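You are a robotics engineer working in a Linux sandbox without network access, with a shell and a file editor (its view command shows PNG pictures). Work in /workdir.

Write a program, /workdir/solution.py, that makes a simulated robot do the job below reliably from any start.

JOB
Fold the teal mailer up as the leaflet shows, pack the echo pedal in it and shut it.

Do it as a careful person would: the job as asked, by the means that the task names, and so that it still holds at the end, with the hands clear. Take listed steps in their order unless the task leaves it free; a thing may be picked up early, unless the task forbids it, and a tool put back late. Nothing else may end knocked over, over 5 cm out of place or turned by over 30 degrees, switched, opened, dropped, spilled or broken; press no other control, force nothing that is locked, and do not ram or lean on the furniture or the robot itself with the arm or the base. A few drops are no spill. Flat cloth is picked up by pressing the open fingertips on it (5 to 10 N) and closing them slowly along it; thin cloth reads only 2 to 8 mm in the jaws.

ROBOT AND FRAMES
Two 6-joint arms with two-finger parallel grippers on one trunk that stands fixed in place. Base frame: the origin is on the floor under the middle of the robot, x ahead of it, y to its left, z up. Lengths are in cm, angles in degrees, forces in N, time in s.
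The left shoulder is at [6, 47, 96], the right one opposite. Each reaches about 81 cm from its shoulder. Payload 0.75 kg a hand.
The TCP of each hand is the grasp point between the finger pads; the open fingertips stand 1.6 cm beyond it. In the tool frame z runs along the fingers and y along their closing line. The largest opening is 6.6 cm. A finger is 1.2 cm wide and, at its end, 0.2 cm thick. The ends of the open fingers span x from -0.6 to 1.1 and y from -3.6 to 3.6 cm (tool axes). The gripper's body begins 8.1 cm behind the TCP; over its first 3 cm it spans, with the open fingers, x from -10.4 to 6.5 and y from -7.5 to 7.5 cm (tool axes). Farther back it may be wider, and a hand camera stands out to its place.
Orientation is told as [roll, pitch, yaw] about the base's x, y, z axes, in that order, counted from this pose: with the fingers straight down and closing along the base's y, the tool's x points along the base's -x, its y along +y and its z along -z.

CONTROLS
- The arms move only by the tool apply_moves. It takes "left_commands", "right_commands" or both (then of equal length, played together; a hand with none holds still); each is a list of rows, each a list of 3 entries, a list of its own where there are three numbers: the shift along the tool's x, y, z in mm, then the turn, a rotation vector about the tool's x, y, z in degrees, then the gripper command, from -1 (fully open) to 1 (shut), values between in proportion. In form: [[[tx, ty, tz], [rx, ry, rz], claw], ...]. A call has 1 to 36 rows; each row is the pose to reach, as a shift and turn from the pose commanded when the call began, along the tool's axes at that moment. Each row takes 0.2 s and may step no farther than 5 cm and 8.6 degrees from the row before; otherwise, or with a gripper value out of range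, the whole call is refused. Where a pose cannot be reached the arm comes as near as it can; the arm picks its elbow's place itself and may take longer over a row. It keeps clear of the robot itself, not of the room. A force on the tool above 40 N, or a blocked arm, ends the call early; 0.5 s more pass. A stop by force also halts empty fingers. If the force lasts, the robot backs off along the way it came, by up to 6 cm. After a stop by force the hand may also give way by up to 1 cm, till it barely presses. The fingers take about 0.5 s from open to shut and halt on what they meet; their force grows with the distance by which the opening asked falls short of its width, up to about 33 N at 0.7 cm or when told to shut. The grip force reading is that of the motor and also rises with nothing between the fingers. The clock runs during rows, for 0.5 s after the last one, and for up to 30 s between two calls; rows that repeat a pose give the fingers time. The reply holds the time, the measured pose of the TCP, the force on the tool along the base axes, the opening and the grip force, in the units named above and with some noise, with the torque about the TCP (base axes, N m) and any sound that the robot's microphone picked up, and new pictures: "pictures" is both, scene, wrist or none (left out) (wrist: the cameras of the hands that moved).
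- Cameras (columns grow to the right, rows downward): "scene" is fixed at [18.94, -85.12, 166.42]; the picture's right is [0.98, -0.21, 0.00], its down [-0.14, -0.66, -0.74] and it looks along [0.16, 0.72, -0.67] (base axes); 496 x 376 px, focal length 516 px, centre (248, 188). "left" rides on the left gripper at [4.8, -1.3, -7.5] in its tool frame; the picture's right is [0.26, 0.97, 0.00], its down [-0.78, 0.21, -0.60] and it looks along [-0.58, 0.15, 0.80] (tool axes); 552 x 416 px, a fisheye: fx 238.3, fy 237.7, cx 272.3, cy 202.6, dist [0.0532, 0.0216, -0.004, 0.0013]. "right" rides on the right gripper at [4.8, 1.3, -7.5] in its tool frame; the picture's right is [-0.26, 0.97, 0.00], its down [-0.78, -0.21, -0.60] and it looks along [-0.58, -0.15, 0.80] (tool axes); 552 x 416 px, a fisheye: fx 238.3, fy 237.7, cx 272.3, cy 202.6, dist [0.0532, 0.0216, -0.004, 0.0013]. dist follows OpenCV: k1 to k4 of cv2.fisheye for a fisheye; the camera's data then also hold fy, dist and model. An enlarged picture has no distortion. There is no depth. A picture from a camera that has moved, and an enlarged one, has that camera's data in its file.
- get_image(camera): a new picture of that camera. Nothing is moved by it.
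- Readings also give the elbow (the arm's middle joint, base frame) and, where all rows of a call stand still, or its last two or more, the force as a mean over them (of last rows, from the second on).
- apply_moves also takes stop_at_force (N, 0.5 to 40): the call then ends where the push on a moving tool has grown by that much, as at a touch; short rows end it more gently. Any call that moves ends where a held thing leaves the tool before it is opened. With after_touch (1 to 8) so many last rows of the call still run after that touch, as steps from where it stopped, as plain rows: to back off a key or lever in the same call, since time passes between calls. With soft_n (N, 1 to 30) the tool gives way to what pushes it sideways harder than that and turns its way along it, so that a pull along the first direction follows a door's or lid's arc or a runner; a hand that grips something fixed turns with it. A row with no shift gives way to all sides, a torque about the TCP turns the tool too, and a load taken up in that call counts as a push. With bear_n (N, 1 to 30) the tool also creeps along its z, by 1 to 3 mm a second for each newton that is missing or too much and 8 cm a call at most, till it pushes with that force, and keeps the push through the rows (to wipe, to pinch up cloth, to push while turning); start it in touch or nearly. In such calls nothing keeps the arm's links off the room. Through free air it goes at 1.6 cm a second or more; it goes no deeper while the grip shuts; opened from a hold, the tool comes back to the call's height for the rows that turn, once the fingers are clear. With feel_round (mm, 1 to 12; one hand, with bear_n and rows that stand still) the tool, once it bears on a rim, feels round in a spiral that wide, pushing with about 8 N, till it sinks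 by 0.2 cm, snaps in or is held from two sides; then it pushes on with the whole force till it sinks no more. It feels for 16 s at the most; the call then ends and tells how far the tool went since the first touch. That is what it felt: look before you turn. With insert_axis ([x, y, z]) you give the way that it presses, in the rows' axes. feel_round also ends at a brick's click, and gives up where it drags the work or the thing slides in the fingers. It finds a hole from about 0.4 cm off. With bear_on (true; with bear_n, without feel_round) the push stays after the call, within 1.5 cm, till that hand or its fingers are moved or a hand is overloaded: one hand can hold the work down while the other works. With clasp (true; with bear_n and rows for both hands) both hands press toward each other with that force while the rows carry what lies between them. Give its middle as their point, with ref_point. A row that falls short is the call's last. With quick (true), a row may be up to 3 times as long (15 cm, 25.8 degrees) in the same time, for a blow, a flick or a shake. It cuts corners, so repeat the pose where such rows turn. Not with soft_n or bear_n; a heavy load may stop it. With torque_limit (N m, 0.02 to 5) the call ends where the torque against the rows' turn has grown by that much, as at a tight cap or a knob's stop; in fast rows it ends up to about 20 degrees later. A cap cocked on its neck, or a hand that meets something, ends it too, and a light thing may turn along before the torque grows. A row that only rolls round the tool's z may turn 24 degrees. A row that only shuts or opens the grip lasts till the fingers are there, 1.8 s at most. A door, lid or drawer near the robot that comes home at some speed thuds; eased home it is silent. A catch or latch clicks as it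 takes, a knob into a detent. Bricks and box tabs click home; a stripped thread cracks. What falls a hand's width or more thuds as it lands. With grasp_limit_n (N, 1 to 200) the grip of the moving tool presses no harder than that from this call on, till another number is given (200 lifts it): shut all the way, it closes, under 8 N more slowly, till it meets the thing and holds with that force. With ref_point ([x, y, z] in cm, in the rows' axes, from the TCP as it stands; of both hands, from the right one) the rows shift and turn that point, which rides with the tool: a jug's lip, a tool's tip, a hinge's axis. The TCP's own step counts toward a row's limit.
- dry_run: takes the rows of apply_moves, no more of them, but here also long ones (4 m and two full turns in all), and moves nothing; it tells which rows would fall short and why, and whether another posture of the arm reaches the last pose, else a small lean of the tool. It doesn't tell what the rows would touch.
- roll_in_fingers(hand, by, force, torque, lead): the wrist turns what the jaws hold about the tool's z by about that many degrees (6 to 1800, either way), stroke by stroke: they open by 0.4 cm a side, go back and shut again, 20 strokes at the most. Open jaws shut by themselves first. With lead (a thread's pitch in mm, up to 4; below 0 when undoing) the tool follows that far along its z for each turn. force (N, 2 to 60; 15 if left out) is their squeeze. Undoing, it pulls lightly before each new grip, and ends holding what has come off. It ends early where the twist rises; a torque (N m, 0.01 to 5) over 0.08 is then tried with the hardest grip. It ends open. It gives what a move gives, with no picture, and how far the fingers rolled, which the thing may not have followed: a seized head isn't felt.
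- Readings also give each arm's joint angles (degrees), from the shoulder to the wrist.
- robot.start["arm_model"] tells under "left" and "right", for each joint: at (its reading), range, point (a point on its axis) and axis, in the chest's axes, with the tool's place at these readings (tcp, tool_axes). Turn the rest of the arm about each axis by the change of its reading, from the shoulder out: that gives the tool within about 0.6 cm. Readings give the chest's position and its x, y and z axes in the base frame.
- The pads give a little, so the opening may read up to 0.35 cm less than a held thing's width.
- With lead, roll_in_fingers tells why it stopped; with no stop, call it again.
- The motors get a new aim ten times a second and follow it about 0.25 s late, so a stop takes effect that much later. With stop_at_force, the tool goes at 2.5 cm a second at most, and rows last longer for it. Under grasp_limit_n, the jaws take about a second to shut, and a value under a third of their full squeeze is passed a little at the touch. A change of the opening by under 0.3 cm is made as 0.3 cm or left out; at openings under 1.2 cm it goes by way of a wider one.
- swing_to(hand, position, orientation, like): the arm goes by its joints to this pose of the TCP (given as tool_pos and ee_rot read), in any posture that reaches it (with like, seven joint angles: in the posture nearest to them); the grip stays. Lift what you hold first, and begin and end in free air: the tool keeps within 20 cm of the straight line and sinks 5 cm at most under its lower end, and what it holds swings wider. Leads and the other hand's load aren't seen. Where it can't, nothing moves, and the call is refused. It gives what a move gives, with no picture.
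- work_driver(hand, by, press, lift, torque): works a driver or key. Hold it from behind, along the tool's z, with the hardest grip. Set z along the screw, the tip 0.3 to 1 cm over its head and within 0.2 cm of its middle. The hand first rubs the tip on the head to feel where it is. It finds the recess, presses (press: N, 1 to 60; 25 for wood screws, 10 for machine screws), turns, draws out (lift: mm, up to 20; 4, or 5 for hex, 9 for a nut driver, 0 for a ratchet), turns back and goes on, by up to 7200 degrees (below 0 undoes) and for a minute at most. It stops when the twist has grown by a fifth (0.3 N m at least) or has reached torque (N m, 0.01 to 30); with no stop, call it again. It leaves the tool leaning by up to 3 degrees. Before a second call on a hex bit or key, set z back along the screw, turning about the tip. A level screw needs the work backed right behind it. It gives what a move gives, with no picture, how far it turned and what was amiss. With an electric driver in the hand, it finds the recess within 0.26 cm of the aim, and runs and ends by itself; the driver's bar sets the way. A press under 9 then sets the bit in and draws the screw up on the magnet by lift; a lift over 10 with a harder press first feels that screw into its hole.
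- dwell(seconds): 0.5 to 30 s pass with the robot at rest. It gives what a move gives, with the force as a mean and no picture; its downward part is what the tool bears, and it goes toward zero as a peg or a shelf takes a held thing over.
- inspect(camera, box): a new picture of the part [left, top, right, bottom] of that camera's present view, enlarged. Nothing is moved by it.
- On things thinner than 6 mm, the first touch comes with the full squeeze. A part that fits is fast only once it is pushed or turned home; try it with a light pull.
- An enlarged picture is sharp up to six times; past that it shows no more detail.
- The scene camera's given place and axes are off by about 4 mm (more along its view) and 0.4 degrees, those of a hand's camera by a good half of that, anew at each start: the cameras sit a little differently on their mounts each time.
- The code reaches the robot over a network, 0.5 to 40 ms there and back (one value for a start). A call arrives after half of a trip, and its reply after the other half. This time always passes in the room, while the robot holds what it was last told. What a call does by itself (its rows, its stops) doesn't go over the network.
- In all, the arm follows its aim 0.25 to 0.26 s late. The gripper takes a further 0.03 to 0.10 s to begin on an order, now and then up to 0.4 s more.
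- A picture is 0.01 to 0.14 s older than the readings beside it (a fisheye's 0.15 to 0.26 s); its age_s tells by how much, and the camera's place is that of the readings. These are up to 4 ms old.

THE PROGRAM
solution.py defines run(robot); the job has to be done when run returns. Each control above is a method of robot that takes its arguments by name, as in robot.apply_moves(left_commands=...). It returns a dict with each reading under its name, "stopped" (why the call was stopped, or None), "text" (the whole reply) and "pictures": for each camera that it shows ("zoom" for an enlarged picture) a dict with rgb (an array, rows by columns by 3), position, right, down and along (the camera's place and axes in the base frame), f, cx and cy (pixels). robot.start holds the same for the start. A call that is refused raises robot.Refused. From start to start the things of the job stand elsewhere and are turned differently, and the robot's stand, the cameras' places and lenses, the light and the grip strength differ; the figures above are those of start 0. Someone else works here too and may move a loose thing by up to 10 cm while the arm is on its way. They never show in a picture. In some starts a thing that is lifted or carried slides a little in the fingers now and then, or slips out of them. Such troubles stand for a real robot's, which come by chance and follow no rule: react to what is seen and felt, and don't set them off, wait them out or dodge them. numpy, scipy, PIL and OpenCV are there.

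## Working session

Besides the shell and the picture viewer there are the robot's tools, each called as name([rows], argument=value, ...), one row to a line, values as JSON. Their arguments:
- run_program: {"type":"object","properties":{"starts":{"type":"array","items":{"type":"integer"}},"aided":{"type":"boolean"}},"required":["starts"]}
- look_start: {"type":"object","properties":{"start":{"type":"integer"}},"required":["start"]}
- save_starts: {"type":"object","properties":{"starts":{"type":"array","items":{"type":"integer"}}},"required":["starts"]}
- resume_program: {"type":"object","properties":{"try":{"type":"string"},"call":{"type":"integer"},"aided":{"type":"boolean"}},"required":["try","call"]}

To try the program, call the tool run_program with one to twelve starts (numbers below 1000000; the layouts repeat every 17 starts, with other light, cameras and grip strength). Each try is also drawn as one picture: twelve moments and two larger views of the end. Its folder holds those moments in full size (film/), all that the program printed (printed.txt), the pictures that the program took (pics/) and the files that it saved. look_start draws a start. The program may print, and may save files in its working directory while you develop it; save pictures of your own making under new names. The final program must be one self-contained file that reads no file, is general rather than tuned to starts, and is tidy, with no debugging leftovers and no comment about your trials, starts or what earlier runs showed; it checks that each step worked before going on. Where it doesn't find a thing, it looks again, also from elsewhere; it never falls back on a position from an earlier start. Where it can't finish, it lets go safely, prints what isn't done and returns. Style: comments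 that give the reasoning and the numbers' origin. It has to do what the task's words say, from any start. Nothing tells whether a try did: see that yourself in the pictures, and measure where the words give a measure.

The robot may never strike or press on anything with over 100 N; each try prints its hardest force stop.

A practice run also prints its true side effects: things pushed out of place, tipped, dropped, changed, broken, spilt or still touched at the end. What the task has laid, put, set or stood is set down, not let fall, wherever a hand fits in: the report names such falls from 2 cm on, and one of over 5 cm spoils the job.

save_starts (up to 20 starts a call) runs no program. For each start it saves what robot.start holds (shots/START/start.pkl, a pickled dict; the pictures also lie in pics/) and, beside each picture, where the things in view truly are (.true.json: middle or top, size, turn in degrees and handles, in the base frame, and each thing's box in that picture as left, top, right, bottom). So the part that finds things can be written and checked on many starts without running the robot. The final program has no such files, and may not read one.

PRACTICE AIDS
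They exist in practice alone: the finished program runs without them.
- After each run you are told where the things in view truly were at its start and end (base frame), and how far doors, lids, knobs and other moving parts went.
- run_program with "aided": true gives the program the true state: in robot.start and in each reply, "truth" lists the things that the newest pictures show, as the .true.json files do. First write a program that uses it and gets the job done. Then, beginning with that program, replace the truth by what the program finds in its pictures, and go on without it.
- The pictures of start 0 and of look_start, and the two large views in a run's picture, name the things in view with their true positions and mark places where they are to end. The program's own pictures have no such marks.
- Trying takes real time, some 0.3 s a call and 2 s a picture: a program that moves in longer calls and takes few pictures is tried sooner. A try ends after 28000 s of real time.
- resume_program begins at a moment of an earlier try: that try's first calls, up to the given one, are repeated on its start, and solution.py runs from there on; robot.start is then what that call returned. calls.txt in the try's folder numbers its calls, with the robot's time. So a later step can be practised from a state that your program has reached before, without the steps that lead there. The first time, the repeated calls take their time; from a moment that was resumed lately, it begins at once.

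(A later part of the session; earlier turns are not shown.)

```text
truly, at the start (base frame, cm): teal mailer middle [37.0, 1.3, 74.1], turned -120.0 degrees; echo pedal middle [64.0, -16.9, 76.1], turned -179.0 degrees; teal mailer inside top [37.3, 1.1, 74.3], turned -120.0 degrees; teal mailer left front ear middle [35.8, 16.0, 74.1], turned to -0.0 degrees (shut 90.0, open 0.0); teal mailer left outer wall middle [43.4, 12.1, 74.1], turned to -0.0 degrees (shut 90.0, open 0.0); teal mailer left wall top middle [44.9, 14.8, 74.1], turned to 0.0 degrees (shut 90.0, open 0.0); teal mailer left inner wall middle [46.5, 17.4, 74.1], turned to 0.0 degrees (shut 90.0, open 0.0); teal mailer front wall middle [29.5, 5.7, 74.1], turned to 0.0 degrees (shut 90.0, open 0.0); teal mailer left back ear middle [50.5, 7.4, 74.1], turned to 0.0 degrees (shut 90.0, open 0.0); teal mailer right lid wing middle [46.5, -16.7, 74.1], turned to 0.0 degrees (shut 90.0, open 0.0); teal mailer right back ear middle [38.2, -13.5, 74.1], turned to 0.0 degrees (shut 90.0, open 0.0); teal mailer back wall middle [44.4, -3.1, 74.1], turned to -0.0 degrees (shut 90.0, open 0.0); teal mailer right inner wall middle [27.5, -14.8, 74.1], turned to 0.0 degrees (shut 90.0, open 0.0); teal mailer right wall top middle [29.0, -12.2, 74.1], turned to 0.0 degrees (shut 90.0, open 0.0); teal mailer right outer wall middle [30.6, -9.6, 74.1], turned to -0.0 degrees (shut 90.0, open 0.0); teal mailer left lid wing middle [57.3, 1.7, 74.1], turned to 0.0 degrees (shut 90.0, open 0.0)
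truly, at the end (base frame, cm): teal mailer right wall top middle [33.1, -7.4, 79.6], turned to 92.1 degrees (shut 90.0, open 0.0); teal mailer left wall top middle [33.8, 11.6, 79.7], turned to 89.8 degrees (shut 90.0, open 0.0); teal mailer right lid wing middle [33.1, -6.5, 77.4], turned to 91.7 degrees (shut 90.0, open 0.0); teal mailer right outer wall middle [33.0, -7.7, 76.9], turned to 89.5 degrees (shut 90.0, open 0.0); teal mailer left lid wing middle [33.7, 10.8, 77.4], turned to 90.6 degrees (shut 90.0, open 0.0); teal mailer right inner wall middle [33.1, -7.0, 76.9], turned to 87.2 degrees (shut 90.0, open 0.0); teal mailer left outer wall middle [33.8, 11.9, 76.9], turned to 89.5 degrees (shut 90.0, open 0.0); teal mailer left inner wall middle [33.8, 11.2, 77.0], turned to 89.4 degrees (shut 90.0, open 0.0); teal mailer lid middle [33.5, 2.1, 79.4], turned to 90.9 degrees (shut 90.0, open 0.0); teal mailer front wall middle [27.5, 2.3, 76.9], turned to 89.0 degrees (shut 90.0, open 0.0); teal mailer tuck flap middle [27.8, 2.3, 76.8], turned to 88.7 degrees (shut 90.0, open 0.0); teal mailer back wall middle [39.3, 1.9, 76.9], turned to 91.4 degrees (shut 90.0, open 0.0)
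truly, parts that move: teal mailer left front ear turns from 90 (shut) to 0 (open) degrees: -0 at the start, -24.6 to 148.5 on the way, 89.5 at the end; teal mailer left outer wall turns from 90 (shut) to 0 (open) degrees: -0 at the start, -0.1 to 90.5 on the way, 89.5 at the end; teal mailer left wall top turns from 90 (shut) to 0 (open) degrees: 0 at the start, 0 to 98.7 on the way, 89.8 at the end; teal mailer left inner wall turns from 90 (shut) to 0 (open) degrees: 0 at the start, 0 to 109 on the way, 89.4 at the end; teal mailer front wall turns from 90 (shut) to 0 (open) degrees: 0 at the start, -0.2 to 144.7 on the way, 89 at the end; teal mailer left back ear turns from 90 (shut) to 0 (open) degrees: 0 at the start, -23.3 to 150.8 on the way, 89.5 at the end; teal mailer right lid wing turns from 90 (shut) to 0 (open) degrees: 0 at the start, 0 to 158.8 on the way, 91.7 at the end; teal mailer right back ear turns from 90 (shut) to 0 (open) degrees: 0 at the start, -20.3 to 155 on the way, 89.5 at the end
Interrupted while trying to pack the pedal: the pedal is not where it was
Trying again to pack the pedal.
The pedal is packed and the mailer is shut.
```

```bash
cd /workdir; ls; wc -l src/*.py solution.py; cat runs/043_start12000/printed.txt; tail -n 90 runs/043_start12000/calls.txt | cut -c1-220
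```

```text
build.py
cal.pkl
cal1.py
cal2.py
cal3.py
cal4.py
cal5.py
dry.py
e.py
ed.py
geo.py
ls.sh
m1.png
m2.png
mx.sh
pics
ps.py
q1.py
q2.py
q3.py
runs
s1.py
s2.py
shots
sim.py
solution.py
src
start0
t1.py
t10.py
t11.py
t12.py
t13.py
t14.py
t15.py
t16.py
t17.py
t18.py
t19.py
t2.py
t20.py
t21.py
t22.py
t23.py
t24.py
t25.py
t26.py
t3.py
t4.py
t5.py
t6.py
t7.py
t8.py
t9.py
tl.py
vd.py
    75 src/a_geom.py
   216 src/b_arm.py
   140 src/c_mailer.py
   231 src/d_see.py
   131 src/d_sef.py
    52 src/d_seg.py
   122 src/dev.py
   607 src/e_job.py
   163 src/f_plan.py
    24 src/kin0.py
    85 src/lib0.py
    44 src/model0.py
  1585 solution.py
  3475 total
Trying again to roll the right side wall.
Interrupted while trying to roll the right side wall: stopped in row 7 (left hand): the force on the tool passed its limit at 47 N (the readings are from after the stop); the commanded pose is now the measured one
Interrupted while trying to move the mailer to roll the right side wall: stopped in row 6 (right hand): the force on the tool passed its limit at 40 N (the readings are from after the stop); the commanded pose is now the measured one
Trying again to move the mailer to roll the right side wall.
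Trying again to move the mailer to roll the right side wall.
Trying again to roll the right side wall.
Interrupted while trying to roll the right side wall: stopped in row 15 (left hand): the force on the tool passed its limit at 49 N (the readings are from after the stop); the commanded pose is now the measured one
Trying again to move the mailer to roll the right side wall.
Could not move the mailer to roll the right side wall.
Not done: locking the side walls.
350 639.4 s get_image
351 639.5 s get_image
352 639.5 s get_image
353 643.1 s apply_moves
354 646.5 s apply_moves
355 646.5 s get_image
356 646.6 s get_image
357 646.7 s get_image
358 648.8 s apply_moves
359 650.1 s apply_moves
360 652.9 s apply_moves
361 653.6 s swing_to
362 654.4 s swing_to
363 658.0 s apply_moves
364 658.0 s get_image
365 658.1 s get_image
366 658.2 s get_image
367 663.5 s apply_moves
368 663.5 s get_image
369 663.6 s get_image
370 663.7 s get_image
371 665.6 s apply_moves
372 666.8 s apply_moves
373 669.5 s apply_moves
374 670.3 s swing_to
375 671.0 s swing_to
376 674.6 s apply_moves
377 674.7 s get_image
378 674.8 s get_image
379 674.8 s get_image
380 679.8 s apply_moves
381 679.8 s get_image
382 679.9 s get_image
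383 680.0 s get_image
384 682.6 s apply_moves
385 684.9 s apply_moves
386 687.1 s apply_moves
387 690.7 s apply_moves
388 690.8 s get_image
389 690.9 s get_image
390 690.9 s get_image
391 695.4 s apply_moves
392 695.4 s get_image
393 695.5 s get_image
394 695.6 s get_image
395 698.2 s apply_moves
396 699.8 s apply_moves
397 702.1 s apply_moves
398 705.7 s apply_moves
399 705.8 s get_image
400 705.8 s get_image
401 705.9 s get_image
402 709.4 s apply_moves
403 712.8 s apply_moves
404 712.8 s get_image
405 712.9 s get_image
406 712.9 s get_image
407 715.9 s apply_moves
408 717.2 s apply_moves
409 719.0 s apply_moves
410 720.7 s apply_moves
411 724.1 s apply_moves
412 725.3 s apply_moves
413 728.1 s apply_moves
414 728.9 s swing_to
415 729.7 s swing_to
416 733.3 s apply_moves
417 733.3 s get_image
418 733.4 s get_image
419 733.4 s get_image
420 737.6 s apply_moves
421 737.6 s get_image
422 737.7 s get_image
423 737.8 s get_image
424 740.5 s apply_moves
425 742.9 s apply_moves
426 743.6 s apply_moves
427 746.0 s apply_moves
428 746.7 s swing_to
429 747.5 s swing_to
430 751.1 s apply_moves
431 751.1 s get_image
432 751.2 s get_image
433 751.2 s get_image
434 755.0 s apply_moves
435 755.1 s get_image
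436 755.1 s get_image
437 755.2 s get_image
438 758.0 s apply_moves
439 760.8 s apply_moves
```

```bash
cd /workdir; cat src/f_plan.py; cat src/c_mailer.py
```

```text
# ----------------------------------------------------------------------------- the job

TABLE = 74.0   # a usual table's height, as a first guess; the calibration measures it
# The left hand's poses for the calibration (x, y, height over the table; lean), which the right one mirrors. Every
# joint takes widely different angles in them, and the table before the robot stays in view.
CALIBRATION = [((30, 18, 22), (0, 0, -20)), ((34, 16, 14), (25, -8, 30)), ((32, 14, 14), (30, 15, -50)),
               ((38, 16, 14), (-5, 10, -90)), ((30, 16, 12), (-5, -25, -60)), ((36, 18, 14), (40, -10, -10)),
               ((34, 18, 18), (0, 10, 20))]
# Where the mailer has to lie (x, y, heading) for both arms to reach all of a step's poses with something to spare, and
# for the hands to stay off the robot's platform. The poses allow for it to be 2.2 cm and 6 degrees off.
FOR_BACK_WALL, FOR_FRONT_WALL, FOR_FRONT_EARS, FOR_THE_REST = (31.5, 5, 0), (42, 5, -16), (42, 7, -3), (35, 2, -1)
# The hands' places (u, v, height) for a look at the mailer, and for further looks from elsewhere.
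LOOKOUTS = [(-5, 13, 19), (-5, 13, 19), (-3, 9, 24), (0, 18, 22)]


class Job(TraySteps, PedalSteps, LidSteps):
    def __init__(self, robot):
        super().__init__(robot)
        self.tries, self.packed = collections.Counter(), False

    def calibrate(self):
        """Find the flat blank and, with it as a gauge, the errors of the joints' readings and of the cameras. These
        put a fingertip off by more than the card is thick, but they stay the same throughout the job."""
        for hand in HANDS:
            self.hands.swing(hand, np.array([30, SIDE[hand] * 22, TABLE + 24]), lean(hand, 0, 0, -20))
        for _ in range(TRIES):
            views = []
            for (x, y, z), angles in CALIBRATION:
                # The rest lets the arms settle and the pictures, a quarter of a second old, catch up with them.
                self.hands.play({hand: [(np.array([x, SIDE[hand] * y, TABLE + z]), lean(hand, *angles), MAX_OPEN,
                                         NO_PUSH)] for hand in HANDS}, rest=2)
                views += self.views(HANDS) if views else self.views()
            if blank := find_blank(views[:3], TABLE) or find_blank(views, TABLE):
                # The search begins as wide as 6 degrees of error can make it, and narrows as the errors shrink.
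                spread = np.array([2, 2, 1, 5] + [0] * len(CREASES))
                self.mailer, found, sought = fit(views, blank, spread, (40, 30, 20, 12, 8, 5, 4, 4), calibrate=True)
                for arm in self.hands.arms.values():
                    arm.goal = arm.pose() + (MAX_OPEN,)
                self.log("cal", found.sum(), (found / np.maximum(sought, 1)).round(2))
                # Each view shows some 300 edge points. If the blank was moved meanwhile, they don't all agree.
                if found.sum() > 1000 and (found > 0.55 * sought - 20).all():
                    self.pedal = find_pedal(views[-4:], self.mailer.place[2]) or find_pedal(views, self.mailer.place[2])
                    return
        raise GiveUp("find the mailer")

    def look(self, before):
        """See what the last step has done. A mailer that is seen badly or far from where it was gets another look."""
        for u, v, z in LOOKOUTS:
            # The hands follow the mailer only as far as they reach with ease.
            frame = Mailer(np.clip(self.mailer.place, (28, -8, -np.inf), (45, 12, np.inf)),
                           np.clip(self.mailer.heading, -25, 25))
            self.travel({hand: (frame.world((u, SIDE[hand] * v, z)), frame.axes @ lean(hand, 33, -3, -10), MAX_OPEN,
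                                NO_PUSH) for hand in HANDS}, rest=2)
            views, expected = self.views(), self.mailer
            mailer, share = estimate(views, expected, before)
            self.log("share", round(share, 2))
            if share > 0.45:   # of a right model's edges 0.6 to 0.9 fit; shadows and the pedal take the rest
                self.mailer = mailer
                if np.linalg.norm(mailer.place - expected.place) < 4:
                    break
        else:
            raise GiveUp("make the mailer out")
        if mailer.angles["lid"] < 25 or not self.packed:   # a lowered lid hides the pedal
            self.pedal = find_pedal(views, mailer.place[2], self.pedal) or self.pedal
            self.packed = bool(self.pedal) and (abs(mailer.local(pedal_points(*self.pedal))[:, :2]) < (6.5, 10)).all()

    def locked(self, hand):
        """A side wall whose tabs stand on the base looks finished too, so both tabs must have been heard to click."""
        return self.mailer.rolled(hand) and self.clicks[hand] >= 2

    def next_step(self):
        """The first thing that is still to do: its name, where the mailer has to lie for it, and how it is done.

        The limits are the least angles from which the following steps take a panel along to 90 degrees.
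        """
        angles = self.mailer.angles
        for wall, spot in (("back", FOR_BACK_WALL), ("front", FOR_FRONT_WALL)):
            if angles[wall] < 55:
                return f"raise the {wall} wall", spot, lambda: self.raise_wall(wall)
        for (wall, spot), hand in itertools.product((("front", FOR_FRONT_EARS), ("back", FOR_THE_REST)), HANDS):
            if angles[f"{hand} {wall} ear"] < 75 and not self.mailer.rolled(hand):
                return f"fold the {hand} {wall} ear", spot, lambda: self.fold_ear(hand, wall)
        for hand in HANDS:
            name = f"roll the {hand} side wall"
            # A wall that stays rolled but silent after three goes is left as it is; the report tells of it.
            if not (self.locked(hand) or self.mailer.rolled(hand) and self.tries[name] >= 3):
                return name, FOR_THE_REST, lambda: self.fold_side(hand)
        if not self.packed:
            return "pack the pedal", FOR_THE_REST, self.pack
        if self.mailer.lid_down():
            return None
        if angles["lid"] < 25:   # wings and flap can be reached only while the lid stands up
            for hand in HANDS:
                if angles[hand + " wing"] < 80:
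                    return f"fold the {hand} wing", FOR_THE_REST, lambda: self.fold_wing(hand)
            if angles["flap"] < 40:
                return "fold the tuck flap", FOR_THE_REST, self.fold_flap
        return "shut the lid", FOR_THE_REST, self.shut

    def get_clear(self):
        """Set down or let go of whatever the hands hold, and draw them back."""
        for hand in HANDS:
            if self.holds_pedal(hand):
                self.lift_pedal(hand)
                self.put_pedal_aside(hand)
        # The jaws open only a little, so that they don't push on what stands beside them.
        self.hands.play({hand: [(*arm.goal[:2], np.clip(arm.width + 0.7, 2.5, MAX_OPEN), NO_PUSH)]
                         for hand, arm in self.hands.arms.items()})
        self.hands.play({hand: self.way_off(hand, 8) for hand in HANDS}, speed=6)

    def attempt(self, name, action):
        """Do a step and look at the outcome. Where it is broken off, the hands get clear first."""
        before = self.mailer
        for step in [action] + [self.get_clear] * TRIES:
            try:
                step()
                return self.look(before)
            except (Interrupted, self.robot.Refused) as why:
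                self.log("interrupted", repr(why))
                print(f"Interrupted while trying to {name}: {why}")
        raise GiveUp("get the hands clear")

    def work(self):
        self.calibrate()
        while step := self.next_step():
            name, spot, action = step
            if not self.packed and name != "pack the pedal" and self.pedal and self.pedal_in_the_way():
                name, action = "move the pedal out of the way", self.clear_the_way
            elif np.hypot(*(self.mailer.place[:2] - spot[:2])) > 2.2 or abs(self.mailer.heading - spot[2]) > 6:
                move = self.pull if any(map(self.mailer.rolled, HANDS)) else self.drag
                name, action = "move the mailer to " + name, lambda: move(spot[:2], spot[2])
            if self.tries[name] == TRIES:
                raise GiveUp(name)
            if self.tries[name]:
                print(f"Trying again to {name}.")
            self.tries[name] += 1
            self.begin(name)
            self.attempt(name, action)

    def undone(self):
        """The parts of the job that the last look and the sounds don't show as done."""
        seen = self.mailer
        done = {"locking the side walls": seen and all(map(self.locked, HANDS)),
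                "packing the pedal": self.packed,
                "shutting the lid with its flap and wings inside":
                    seen and seen.lid_down() and min(seen.angles[n] for n in ("flap", "left wing", "right wing")) > 60}
        return [part for part in done if not done[part]]


def run(robot):
    job = Job(robot)
    try:
        job.work()
    except (GiveUp, Interrupted, robot.Refused) as why:
        print(f"Could not {why}." if isinstance(why, GiveUp) else f"Could not go on: {why}")
        try:
            job.get_clear()
        except (Interrupted, robot.Refused) as why:
            print(f"Could not draw the hands back all the way: {why}")
    undone = job.undone()
    print("Not done: " + "; ".join(undone) + "." if undone else "The pedal is packed and the mailer is shut.")


# ----------------------------------------------------------------------------- the mailer

# All of the blank's sizes are measured on rectified pictures of it. In the mailer's frame u runs from the base's middle
# toward the lid, v to the left, and the height counts from the table.
CARD = 0.3   # its thickness
TOWARD_LID = {"back": 1, "front": -1}
SIDE_WALL = ("outer", "top", "inner")   # the three panels of a rolled wall


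class Panel:
    """A stiff piece of the blank: its outline when flat, and the crease by which it hangs on its parent."""

    def __init__(self, parent, outline, pivot, axis):
        self.parent, self.outline = parent, np.array(outline, float)
        self.pivot, self.axis = np.array([*pivot, CARD / 2]), np.array([*axis, 0.0])


def cutting_pattern():
    """The blank's panels by name, each one after its parent."""
    def mirrored(half, axis):
        other = np.array(half, float)[::-1]
        other[:, axis] *= -1
        return np.vstack([half, other])

    front = [(-5.9, 9.55), (-11.38, 9.55), (-11.38, 1.0), (-10.7, 0.7), (-10.4, 0.1)]
    flap = [(22.88, 8.27), (25.6, 8.27), (26.44, 8.1), (27.15, 7.62), (27.63, 6.9), (27.8, 6.07)]
    panels = {
        "base": Panel(None, mirrored([(-5.9, 9.83), (5.9, 9.83)], 1), (0, 0), (1, 0)),
        "front": Panel("base", mirrored(front, 1), (-5.9, 0), (0, 1)),
        "back": Panel("base", mirrored([(5.9, 9.55), (11.39, 9.55)], 1), (5.9, 0), (0, -1)),
        "lid": Panel("back", mirrored([(11.39, 8.75), (22.9, 8.75)], 1), (11.39, 0), (0, -1)),
        "flap": Panel("lid", mirrored(flap, 1), (22.88, 0), (0, -1))}
    ear = np.array([(6.2, 9.49), (6.2, 14.6), (6.6, 15.0), (9.6, 15.0), (10.98, 12.5), (11.2, 9.49)])
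    wing = [(11.7, 8.7), (11.8, 9.45), (12.25, 10.25), (12.95, 11.0), (13.8, 11.66), (15.05, 12.52), (16.45, 13.33),
            (20.6, 13.33), (22.2, 8.7)]
    inner = mirrored([(5.62, 16.02), (5.35, 21.33), (4.2, 21.33), (4.05, 21.6), (2.15, 21.6), (2.0, 21.33)], 0)
    for hand, s in SIDE.items():
        for name, parent, outline, crease in (
                ("outer", "base", mirrored([(6.05, 9.83), (6.05, 15.34)], 0), 9.83),
                ("top", hand + " outer", mirrored([(5.65, 15.34), (5.62, 16.02)], 0), 15.34),
                ("inner", hand + " top", inner, 16.02),
                ("front ear", "front", ear * (-1, 1), 9.49),
                ("back ear", "back", ear, 9.49),
                ("wing", "lid", wing, 8.7)):
            panels[f"{hand} {name}"] = Panel(parent, np.array(outline) * (1, s), (0, s * crease), (s, 0))
    return panels


PANELS = cutting_pattern()
NAMES = list(PANELS)
CREASES = NAMES[1:]   # a crease goes by the name of the panel that hangs on it


def creases_to_base(name):
    return [] if name == "base" else [name] + creases_to_base(PANELS[name].parent)


def edge_points(step=0.4):
    """Points along the flat blank's cut edges and creases: panel number, place, direction along, direction outward,
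    and whether it is the crease on which that panel hangs."""
    found = []
    for k, panel in enumerate(PANELS.values()):
        for a, b in zip(panel.outline, np.roll(panel.outline, -1, 0)):
            t, count = unit(b - a), max(1, round(np.linalg.norm(b - a) / step))
            n = np.array([t[1], -t[0]])
            n = -n if inside(panel.outline, ((a + b) / 2 + 0.02 * n)[None])[0] else n
            points = a + (np.arange(count)[:, None] + 0.5) / count * (b - a)
            touching = {name: inside(other.outline, points + 0.08 * n) for name, other in PANELS.items()}
            crease = touching.get(panel.parent, np.zeros(count, bool))
            found += [(k, [*points[i], CARD / 2], [*t, 0], [*n, 0], crease[i])
                      for i in np.flatnonzero(crease | ~np.any(list(touching.values()), 0))]
    return map(np.array, zip(*found))


def pattern_map():
    """The flat blank as a raster of panel numbers (-1 beside it and in the four slots), 60 cm square, 20 dots a cm."""
    raster = np.full((1200, 1200), -1, np.int16)
    slot = np.array([(1.95, 8.95), (4.3, 8.95), (4.3, 9.55), (1.95, 9.55)])
    outlines = [(k, panel.outline) for k, panel in enumerate(PANELS.values())]
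    for k, outline in outlines + [(-1, slot * signs) for signs in itertools.product((1, -1), repeat=2)]:
        cv2.fillPoly(raster, [np.round(16 * ((outline + 30) * 20 - 0.5)).astype(np.int32)], k, shift=4)
    return raster


def panel_at(u, v):
    return PATTERN[tuple(np.clip((x + 30) * 20, 0, len(PATTERN) - 1).astype(np.intp) for x in (v, u))]


PATTERN = pattern_map()
EDGE_PANEL, EDGE_PLACE, EDGE_ALONG, EDGE_OUT, EDGE_CREASE = edge_points()
PARENT = np.array([NAMES.index(panel.parent or "base") for panel in PANELS.values()])
# MOVED_BY[panel, crease]: whether folding that crease moves that panel.
MOVED_BY = np.array([[crease in creases_to_base(name) for crease in CREASES] for name in NAMES])


class Mailer:
    """Where the mailer lies, and how far each crease is folded (0 flat, 90 as in the finished box)."""

    def __init__(self, place, heading, angles=None):
        self.place, self.heading = np.array(place, float), float(heading)
        self.angles = dict(angles or dict.fromkeys(CREASES, 0.0))

    def folded(self, angles):
        return Mailer(self.place, self.heading, {**self.angles, **angles})

    def rolled(self, hand):
        """Whether that side wall stands upright with its inner wall turned down, to within 10 degrees a crease."""
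        outer, top, inner = (self.angles[f"{hand} {part}"] for part in SIDE_WALL)
        return outer > 80 and top + inner > 160

    def lid_down(self):
        """Whether the lid lies level to within 8 degrees, which it does only with the tuck flap inside to hold it."""
        return self.angles["back"] + self.angles["lid"] > 172

    @property
    def axes(self):
        return rot((0, 0, self.heading))

    def world(self, point):
        return self.place + np.asarray(point, float) @ self.axes.T

    def local(self, point):
        return (np.asarray(point, float) - self.place) @ self.axes

    def frames(self):
        """For each panel, the turn and shift that take it from the flat pattern to the base frame."""
        frames = {"base": (self.axes, self.place)}
        for name in CREASES:
            panel = PANELS[name]
            turn, shift = frames[panel.parent]
            fold = rot(panel.axis * self.angles[name])
            frames[name] = turn @ fold, shift + turn @ (panel.pivot - fold @ panel.pivot)
        return frames

    def point(self, name, flat):
        """Where a point (u, v, height) of the flat panel now is."""
        turn, shift = self.frames()[name]
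        return shift + turn @ np.array(flat, float)
```

View /workdir/runs/043_start12000/film.png

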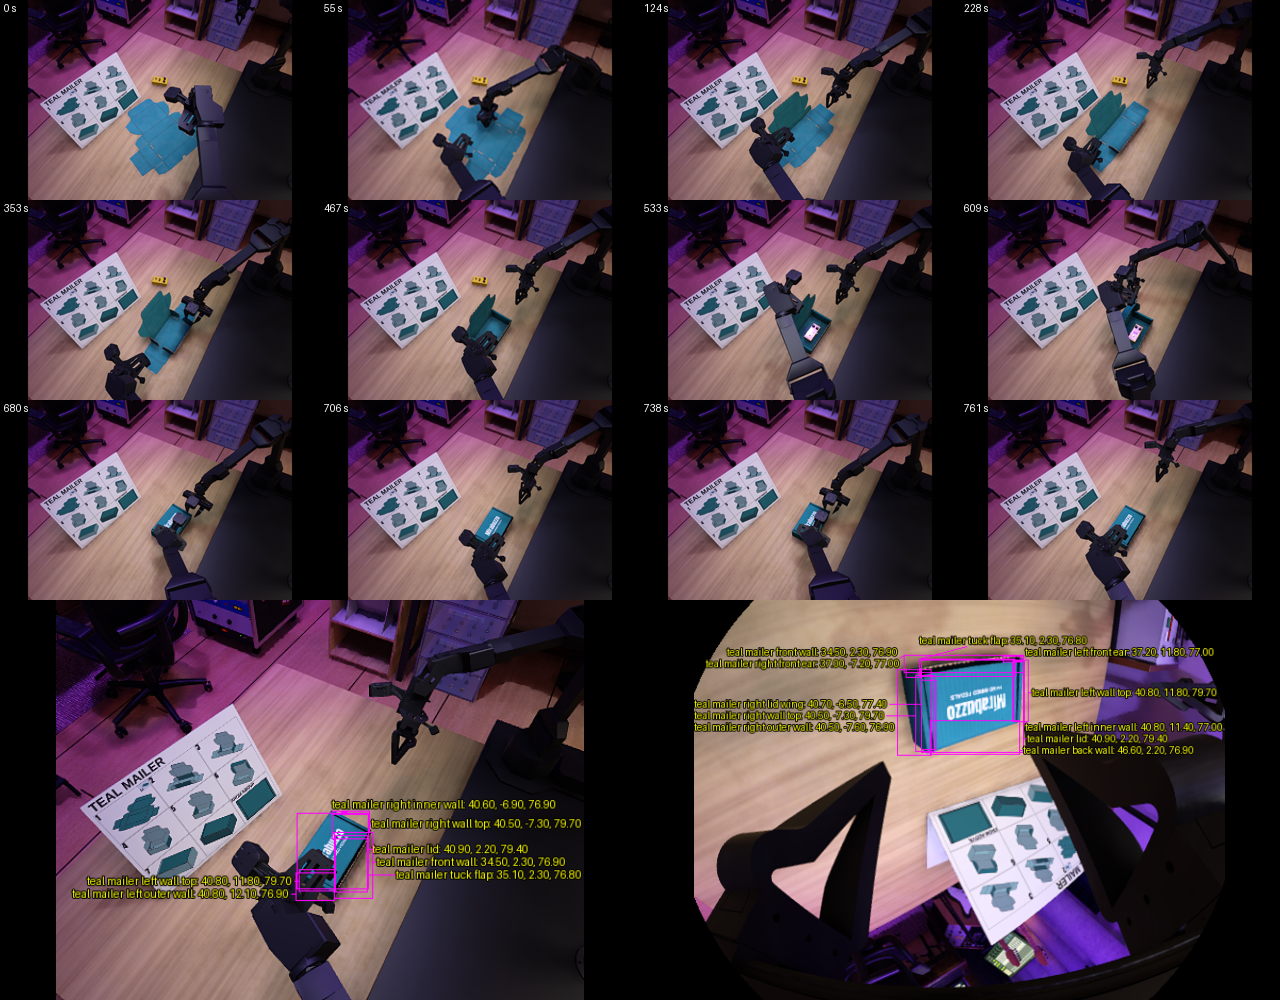

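```bash
cd /workdir; cat src/d_sef.py; cat src/dev.py; cat e.py; cat ps.py
```

```text
FACE, CUT_EDGE, BACKGROUND = range(3)
# MISMATCH[drawn, seen]: what a pixel costs. A cut edge that is drawn but not seen is cheap, since a thin line blurs
# away; one that is seen in the middle of a drawn face is dear, since it tells of a panel that the guess lacks.
MISMATCH = np.array([[0, 1.5, 1], [0.4, 0, 0.1], [1, 0.3, 0]])


class Comparison:
    """How badly a guess at the mailer explains the pictures' pixels. The edge fit is exact but finds only what is near;
    this tells a rough guess from a wrong one.

    Teal has to lie within the outline and the bright table outside, and each face has to show one shade.
    Dark pixels (arms, floor) and those round the yellow pedal tell nothing.
    """

    def __init__(self, views, gap=6):
        parts = []
        for number, view in enumerate(views):
            # To save time only every sixth pixel in and round the teal is used, and every third along its border.
            card = view.card.astype(np.float32)
            picked = np.zeros(card.shape, bool)
            picked[::gap, ::gap] = cv2.blur(card, (61, 61))[::gap, ::gap] > 0.02
            border = abs(cv2.blur(card, (5, 5)) - 0.5) < 0.45
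            picked[::gap // 2, ::gap // 2] |= border[::gap // 2, ::gap // 2]
            pedal = cv2.morphologyEx(view.yellow.astype(np.uint8), cv2.MORPH_CLOSE, np.ones((21, 21)))
            picked &= (view.card | view.bare | view.line) & (cv2.dilate(pedal, np.ones((7, 7))) == 0)
            rows, columns = np.nonzero(picked)
            kind = np.where(view.card, FACE, np.where(view.line, CUT_EDGE, BACKGROUND))[rows, columns]
            parts.append((np.full(len(rows), number), view.rays(np.column_stack([columns, rows])), kind,
                          np.log(view.rgb[rows, columns, 1:] + 8)))
        self.view, rays, self.kind, self.shade = (np.concatenate(part) for part in zip(*parts))
        self.rays, self.eyes = rays.T.astype(np.float32), np.array([view.place for view in views])
        self.known = {}   # most panels stay where they are from one guess to the next

    def meet(self, k, turn, shift):
        """How far along each ray it meets panel k (or infinity), and whether at a cut edge."""
        key = k, turn.tobytes(), shift.tobytes()
            if len(self.known) > 300:
                self.known.clear()
            eye = ((self.eyes - shift) @ turn).T.astype(np.float32)[:, self.view]
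            ray = turn.T.astype(np.float32) @ self.rays
            faces = (np.float32([[0], [CARD]]) - eye[2]) / (ray[2] + 1e-9)
            near, far = faces.min(0), faces.max(0)
            # A ray that grazes the panel may miss it at both faces and still pass through it near its middle.
            outline = PANELS[NAMES[k]].outline.astype(np.float32)
            size, middle = np.ptp(outline, axis=0)[:, None], (outline.min(0) + outline.max(0))[:, None] / 2
            closest = ((middle - eye[:2]) * ray[:2] / size ** 2).sum(0) / (((ray[:2] / size) ** 2).sum(0) + 1e-9)
            depths = np.array([near, np.clip(closest, near, far), far])
            depths[(panel_at(*eye[:2, None] + depths * ray[:2, None]) != k) | (depths < 0)] = np.inf
            self.known[key] = depths.min(0), depths[0] == np.inf

    def __call__(self, mailer):
        frames = mailer.frames()
        depths, at_edge = map(np.array, zip(*(self.meet(k, *frames[name]) for k, name in enumerate(NAMES))))
        first, each = depths.argmin(0), np.arange(len(self.kind))
        drawn = np.where(depths[first, each] == np.inf, BACKGROUND, np.where(at_edge[first, each], CUT_EDGE, FACE))
        both = (drawn == FACE) & (self.kind == FACE)
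        face, shade = first[both] + len(NAMES) * self.view[both], self.shade[both]
        total = np.column_stack([np.bincount(face, channel) for channel in shade.T])
        mean = total / (np.bincount(face)[:, None] + 1e-9)
        # A wrong shade is capped at a fifth of a wrong colour's cost, since shadows fall on the card too.
        uneven = 0.3 * np.minimum(abs(shade - mean[face]).sum(1), 0.7).sum()
        return (MISMATCH[drawn, self.kind].sum() + uneven) / max((self.kind == FACE).sum(), 1)


def slide(compare, mailer, steps):
    """Walk the mailer's place and heading downhill, by ever smaller steps (4 degrees move its corners by 1 cm)."""
    best = compare(mailer)
    for step in steps:
        moved = True
        while moved:
            moved = False
            for way in np.vstack([np.eye(3), -np.eye(3)]) * step:
                guess = Mailer(mailer.place + (*way[:2], 0), mailer.heading + 4 * way[2], mailer.angles)
                cost = compare(guess)
                if cost < best:
                    mailer, best, moved = guess, cost, True
    return mailer


def bend(compare, mailer, expected, options):
    """The mailer with the best of these sets of crease angles. What the pictures hardly tell (by under 0.3 % of the
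    teal pixels) stays as expected, and a change that is within the edge fit's reach is left to that fit."""
    def cost(guess):
        return compare(guess) + 0.003 * sum(min(abs(guess.angles[n] - expected.angles[n]) / 20, 1) for n in CREASES)
    best = min([mailer] + [mailer.folded(angles) for angles in options], key=cost)
    return best if max(abs(best.angles[n] - mailer.angles[n]) for n in CREASES) > 11 else mailer


def shapes(mailer, name):
    """The angles at which a crease may rest, up to where its panel would meet another. A side wall's three creases are
    tried together, and the ears inside a rolled wall can't move."""
    hand, _, part = name.partition(" ")
    if part == "outer":
        return [{name: a, hand + " top": b / 2, hand + " inner": b / 2}
                for a in range(0, 91, 15) for b in range(0, 181, 30)]
    if part in ("top", "inner") or "ear" in part and mailer.rolled(hand):
        return []
    most = {"lid": 182 - mailer.angles["back"], "front": 92, "back": 92, "flap": 100}.get(name, 120)
    return [{name: a} for a in np.arange(most, -5, -7.5)]


def freedom(mailer):
    """How far place, height, heading and each crease may be from a fair guess. A panel that lies flat on the table
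    is known better than one that stands free, and the parts of a rolled wall hold each other fast."""
    def spread(name):
        hand, _, part = name.partition(" ")
        if part and part != "wing" and mailer.rolled(hand):
            return 0.5
        return 2.0 if abs(mailer.angles[name]) < 3 else 6.0
    return np.array([1.0, 1.0, 0.0, 4.0] + [spread(name) for name in CREASES])


def estimate(views, expected, before):
    """The mailer as the views show it after a step that may or may not have worked, and the share of its edges that
    fit in the hands' cameras."""
    compare = Comparison(views)
    mailer = min((slide(compare, expected.folded(m.angles), (2, 1, 0.5)) for m in (expected, before)), key=compare)
    for _ in range(3):
        mailer, found, sought = fit(views, mailer, freedom(mailer), (10, 6, 4, 3))
        last = mailer
        for name in CREASES:
            mailer = bend(compare, mailer, expected, shapes(mailer, name))
        if mailer is last:
            break
        mailer = slide(compare, mailer, (0.5,))
    near = [view.arm is not None for view in views]
    return mailer, found[near].sum() / max(sought[near].sum(), 1)

# ---- development harness
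import pickle, os, time, sys
X={}
np.set_printoptions(precision=2, suppress=True, linewidth=200)
TN={'front':'front wall','back':'back wall','lid':'lid','flap':'tuck flap'}
for _h in HANDS:
    for _a,_b in (('outer','outer wall'),('top','wall top'),('inner','inner wall'),('front ear','front ear'),('back ear','back ear'),('wing','lid wing')): TN[_h+' '+_a]=_h+' '+_b
def short(n): return n if ' ' not in n else n[0]+'.'+{'outer':'O','top':'W','inner':'I','front ear':'fe','back ear':'be','wing':'wg'}[n.split(' ',1)[1]]
def true_mailer(truth,prior=None):
    T={t['name']:t for t in truth}; ang=dict(prior.angles) if prior else dict.fromkeys(CREASES,0.); seen=[]
    for n,k in TN.items():
        if 'teal mailer '+k in T: ang[n]=T['teal mailer '+k]['now']; seen.append(n)
    for par,kids in (('front',['left front ear','right front ear']),('back',['left back ear','right back ear']),('left outer',['left top']),('right outer',['right top']),('lid',['flap','left wing','right wing'])):
        ks=[k for k in kids if k in seen]
        if par in seen or not ks or 'teal mailer' not in T or (par=='lid' and 'back' not in seen): continue
        b=T['teal mailer']; pv=PANELS[ks[0]].pivot.copy()
        if b['tilt']>1: continue
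        if 'ear' in ks[0]: pv[0]=8.73*(1 if par=='back' else -1)
        if 'wing' in ks[0]: pv[0]=16.99
        t=T['teal mailer '+TN[ks[0]]]; flat=lambda a: Mailer([*b['centre'][:2],74],b['yaw']+90,{**ang,par:a})
        cost=lambda a: np.sum((flat(a).point(ks[0],pv)-t['pivot'])**2)+(0 if 'outer' in par or ks[0]=='flap' else 100*np.sum((flat(a).frames()[ks[0]][0]@PANELS[ks[0]].axis-t['axis'])**2))
        a=min(range(-30,175,8),key=cost); ang[par]=min(np.arange(a-5,a+5.1,1.),key=cost); seen.append(par)
    m=Mailer([0,0,0],0,ang); A=[];B=[]
    for n in seen:
        if 'teal mailer '+TN[n] in T and all(a in seen for a in ancestors(n)[1:]):
            pv=PANELS[n].pivot.copy()
            if 'ear' in n: pv[0]=8.73*(1 if 'back' in n else -1)
            if 'wing' in n: pv[0]=16.99
            A.append(m.point(n,pv)[:2]); B.append(T['teal mailer '+TN[n]]['pivot'][:2])
    if len(A)>=3:
        A=np.array(A)@[1,1j];B=np.array(B)@[1,1j]; z=((B-B.mean())*np.conj(A-A.mean())).sum(); z/=abs(z); c=B.mean()-z*A.mean()
        m=Mailer([c.real,c.imag,74],np.degrees(np.angle(z)),ang)
    elif 'teal mailer' in T: m=Mailer([*T['teal mailer']['centre'][:2],74],T['teal mailer']['yaw']+90,ang)
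    elif prior: m=prior.folded(ang)
    m.seen=seen; m.tilt=T.get('teal mailer',{}).get('tilt'); return m
def mstr(m):
    seen=getattr(m,'seen',CREASES)
    return f"[{m.place[0]:.2f} {m.place[1]:.2f} h{m.heading:.1f}{' TILT%s'%m.tilt if getattr(m,'tilt',0) else ''}] "+' '.join(f"{short(n)}{a:.0f}{'' if n in seen else '?'}" for n,a in m.angles.items() if abs(a)>=.7)
LOG=open('notes.txt','w',buffering=1)
def log(*a): print(*a,file=LOG); (SIMMODE and print(*a))
SIMMODE=False
class Rec:
    def __init__(s,r,n0=0): s._r=r; s.start=r.start; s.Refused=r.Refused; s.n=n0; s.log=[('start',{},s._strip(r.start))]; s.stops=0
    def _strip(s,rep): return {k:(v if k!='pictures' else {c:{a:x for a,x in p.items() if a!='rgb'} for c,p in v.items()}) for k,v in rep.items()}
    def __getattr__(s,n):
        f=getattr(s._r,n)
        def g(**k):
            rep=f(**k); s.n+=1; s.log.append((n,k,s._strip(rep)))
            if rep.get('stopped'): log('  STOP',s.n,rep['stopped'][:110]); s.stops+='left the tool' not in rep['stopped']
            if rep.get('heard'): log('  heard',s.n,rep['heard'])
            for l in rep.get('text','').split('\n'):
                if 'short' in l: log('  >>',s.n,l[:200])
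            for t in rep.get('truth') or []:
                if t['name']=='echo pedal':
                    old=s.__dict__.get('pedal'); s.pedal=t
                    if old and np.linalg.norm(np.array(old['centre'])-t['centre'])>.5: log('  pedal',s.n,t['centre'],t['yaw'],t['tilt'])
            return rep
        return g
    def dump(s): pickle.dump(s.log,open('log.pkl','wb'))
class Dev(Job):
    bias=np.zeros(3); dh=0.; m0=np.zeros(3); tm=None; said=None; done=(); marks=()
    log=staticmethod(log)
    def truth(s,r=None):
        r=r or s.hands.reply
        if 'sim' in r: s.tm=r['sim']
        elif r.get('truth'): s.tm=true_mailer(r['truth'],s.tm)
        return s.tm
    def snap(s,cam):
        if 'sim' in s.hands.reply: return s.truth()
        return s.truth(s.robot.get_image(camera=cam)) if X.get('notes',1) else None
    def note(s,t,cam):
        m=s.snap(cam); H=s.hands; p=s.said=s.said or Mailer([0,0,0],0); out=[]
        if m:
            if np.hypot(*(m.place-p.place)[:2])>.25 or abs(m.heading-p.heading)>1: out.append(f"[{m.place[0]:.1f} {m.place[1]:.1f} h{m.heading:.0f}]"); p.place,p.heading=m.place,m.heading
            if getattr(m,'tilt',0): out.append(f'TILT{m.tilt}')
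            for n,a in m.angles.items():
                if abs(a-p.angles[n])>=1.5: out.append(f"{short(n)}{a:.0f}"); p.angles[n]=a
        for h in HANDS:
            e=s.mailer.local(H[h].pose()[0])-s.mailer.local(H[h].goal[0])
            if abs(e).max()>.55: out.append(f"{h[0]}{e.round(1)}F{s.F(h)}".replace('  ',' '))
        log('   ',s.robot.n,t,*out,f'w{H[cam].width:.2f}')
    def mark(s,kind,*a): s.marks+=((kind,len(s.robot.log)-1,(s.mailer.place,s.mailer.heading,s.mailer.angles) if s.mailer else None,*a),)
    def views(s,cameras=('left','right','scene')):
        V=Job.views(s,cameras); T={t['name']:t for n,k,r in s.robot.log[-len(cameras):] for t in r.get('truth') or []}
        s.mark(sys._getframe(1).f_code.co_name,cameras); s.truth({'truth':list(T.values())}); return V
    def cal(s,p): return s.m0+rot((0,0,s.dh))@(np.array([p[0],p[1],74.])-s.m0)+s.bias
    def look(s,before):
        s.tm=s.tm.folded({n:a for n,a in s.mailer.angles.items() if 'ear' not in n}) if s.tm else None
        Job.look(s,before); m,t=s.mailer,s.tm; out=''
        if t:
            d=m.place-s.cal(t.place); out=' ERR'+' '.join(([f"[{d[0]:.2f} {d[1]:.2f} h{m.heading-t.heading-s.dh:.1f}]"] if np.hypot(*d[:2])>.3 or abs(m.heading-t.heading-s.dh)>1 else [])+[f"{short(n)}{t.angles[n]:.0f}" for n in getattr(t,'seen',()) if abs(m.angles[n]-t.angles[n])>7]); s.said=Mailer(t.place,t.heading,t.angles)
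        log(s.robot.n,'look',mstr(m)+(out if len(out)>4 else ''),'packed' if s.packed else ''); s.save()
    def begin(s,name): s.done+=(name,); log('==',name,f"t{s.hands.reply['t']:.0f}"); assert s.robot.stops<X.get('stops',6) and len(s.done)<X.get('steps',40)
    def calibrate(s):
        if s.mailer: return
        Job.calibrate(s); m,t=s.mailer,s.tm
        if t: s.bias=m.place-t.place; s.dh=m.heading-t.heading; s.m0=t.place
        log('cal',mstr(m),s.bias,round(s.dh,2),s.pedal); s.save()
    def save(s):
        if 'sim' in s.hands.reply: return
        pickle.dump(({k:v for k,v in s.__dict__.items() if k not in('hands','mailer','tm','said','robot')},{h:a.__dict__ for h,a in s.hands.arms.items()},[(m.place,m.heading,m.angles) for m in (s.mailer,s.tm or s.mailer)],s.robot.__dict__.get('pedal')),open(f'ck{s.robot.n}.pkl','wb'))
    def load(s,name,n):
        d,arms,ms,s.robot.pedal=pickle.load(open(f'/workdir/runs/{name}/ck{n}.pkl','rb')); s.__dict__.update(d); s.done=s.marks=()
        for h in HANDS: s.hands[h].__dict__.update(arms[h])
        s.mailer,s.tm=[Mailer(*m) for m in ms]; s.robot.n=n
    def F(s,h): return (np.array(s.hands.reply[h+'_wrist_force'])@s.mailer.axes).round().astype(int)
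def run(robot):
    global SIMMODE
    SIMMODE='sim' in robot.start
    if 'arm_model' not in robot.start: robot.start.update({k:v for k,v in pickle.load(open('/workdir/shots/7/start.pkl','rb')).items() if k=='arm_model'})
    robot=Rec(robot); J=Dev(robot)
    if SIMMODE:
        def tp(*a):
            p,R=J.hands.reply['sim_pedal']; return np.array([*p[:2],74.]),np.degrees(np.arctan2(R[1,0],R[0,0]))+90
        def tm(): m=J.truth(); return Mailer([*m.place[:2],74],m.heading,m.angles)
        J.views=lambda *a:[]; J.clicks.update(left=2,right=2)
        globals().update(find_pedal=tp,estimate=lambda *a:(tm(),1.),find_blank=lambda *a:tm(),fit=lambda *a,**k:(tm(),np.array([2000]),np.array([2000])))
    try: steps(J); print('DONE',len(J.done))
    except Exception as e:
        import traceback; log(traceback.format_exc()); print('FAIL',repr(e)[:80],len(J.done),J.done[-1:])
    finally: robot.dump(); pickle.dump(J.marks,open('marks.pkl','wb'))
SIM=dict(place=(35.9,0),heading=-27,mu_card=.7,mu_finger=1.5,pedal=(57,-21.4,9))
def steps(J):
    J.calibrate(); H=J.hands
    def rel(tag):
        if SIMMODE: return
        T=[t for t in J.robot.get_image(camera='right')['truth'] if t['name']=='echo pedal']
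        p,A=H['right'].pose()
        log(tag,J.robot.n,f"t{H.reply['t']:.0f} w{H['right'].width}",((J.cal(T[0]['centre'])+UP*(T[0]['centre'][2]-74.3)-p)@A).round(1) if T else None,T and T[0]['tilt'])
    for k in range(3):
        def act():
            h=J.seek_pedal(); J.take_pedal(h); J.lift_pedal(h); rel('lift'); tip,axes,_=H[h].goal
            for d in ((-5,-6,0),(-5,-6,5),(-8,5,5),(0,-3,5),(0,-3,0)):
                J.carry(h,[(tip+d,axes,0.,NO_PUSH)]); rel('carry')
            J.set_pedal_down(h,np.r_[tip[:2],J.mailer.place[2]],axes)
        J.begin('pedal'); J.attempt(act)
"""sheet of a run's own pictures: ps.py RUN first count [cams] -> m1.png"""
import sys,glob,cv2,numpy as np
def pics(d): return sorted(glob.glob(d+'/pics/*.png'),key=lambda s:int(s.split('/')[-1].split('_')[0]))
def calls(d):
    return [int(l.split()[0]) for l in open(d+'/calls.txt') if 'get_image' in l]
def sheet(items,c=4,w=320,name='m1.png'):
    ims=[]
    for f,t in items:
        i=cv2.imread(f); i=cv2.resize(i,(w,w*3//4),interpolation=cv2.INTER_AREA); cv2.putText(i,t,(3,14),0,.45,(0,255,255),1); ims.append(i)
    ims+=[np.zeros_like(ims[0])]*(-len(ims)%c); cv2.imwrite(name,np.vstack([np.hstack(ims[k:k+c]) for k in range(0,len(ims),c)]))
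def at(d,a,b,cams=('left','right','scene')):
    P,C=pics(d),calls(d); P=P[len(P)-len(C):]
    return [(f,f"{d.split('start')[-1]} c{n} {f.split('_')[-1][:-4]}") for f,n in zip(P,C) if a<=n<=b and f.split('_')[-1][:-4] in cams]
if __name__=='__main__':
    items=[]
    for s in sys.argv[1:]:
        d,a,b,*c=s.split(':'); items+=at('runs/'+d,int(a),int(b),*([c[0].split(',')] if c else []))
    sheet(items)
```

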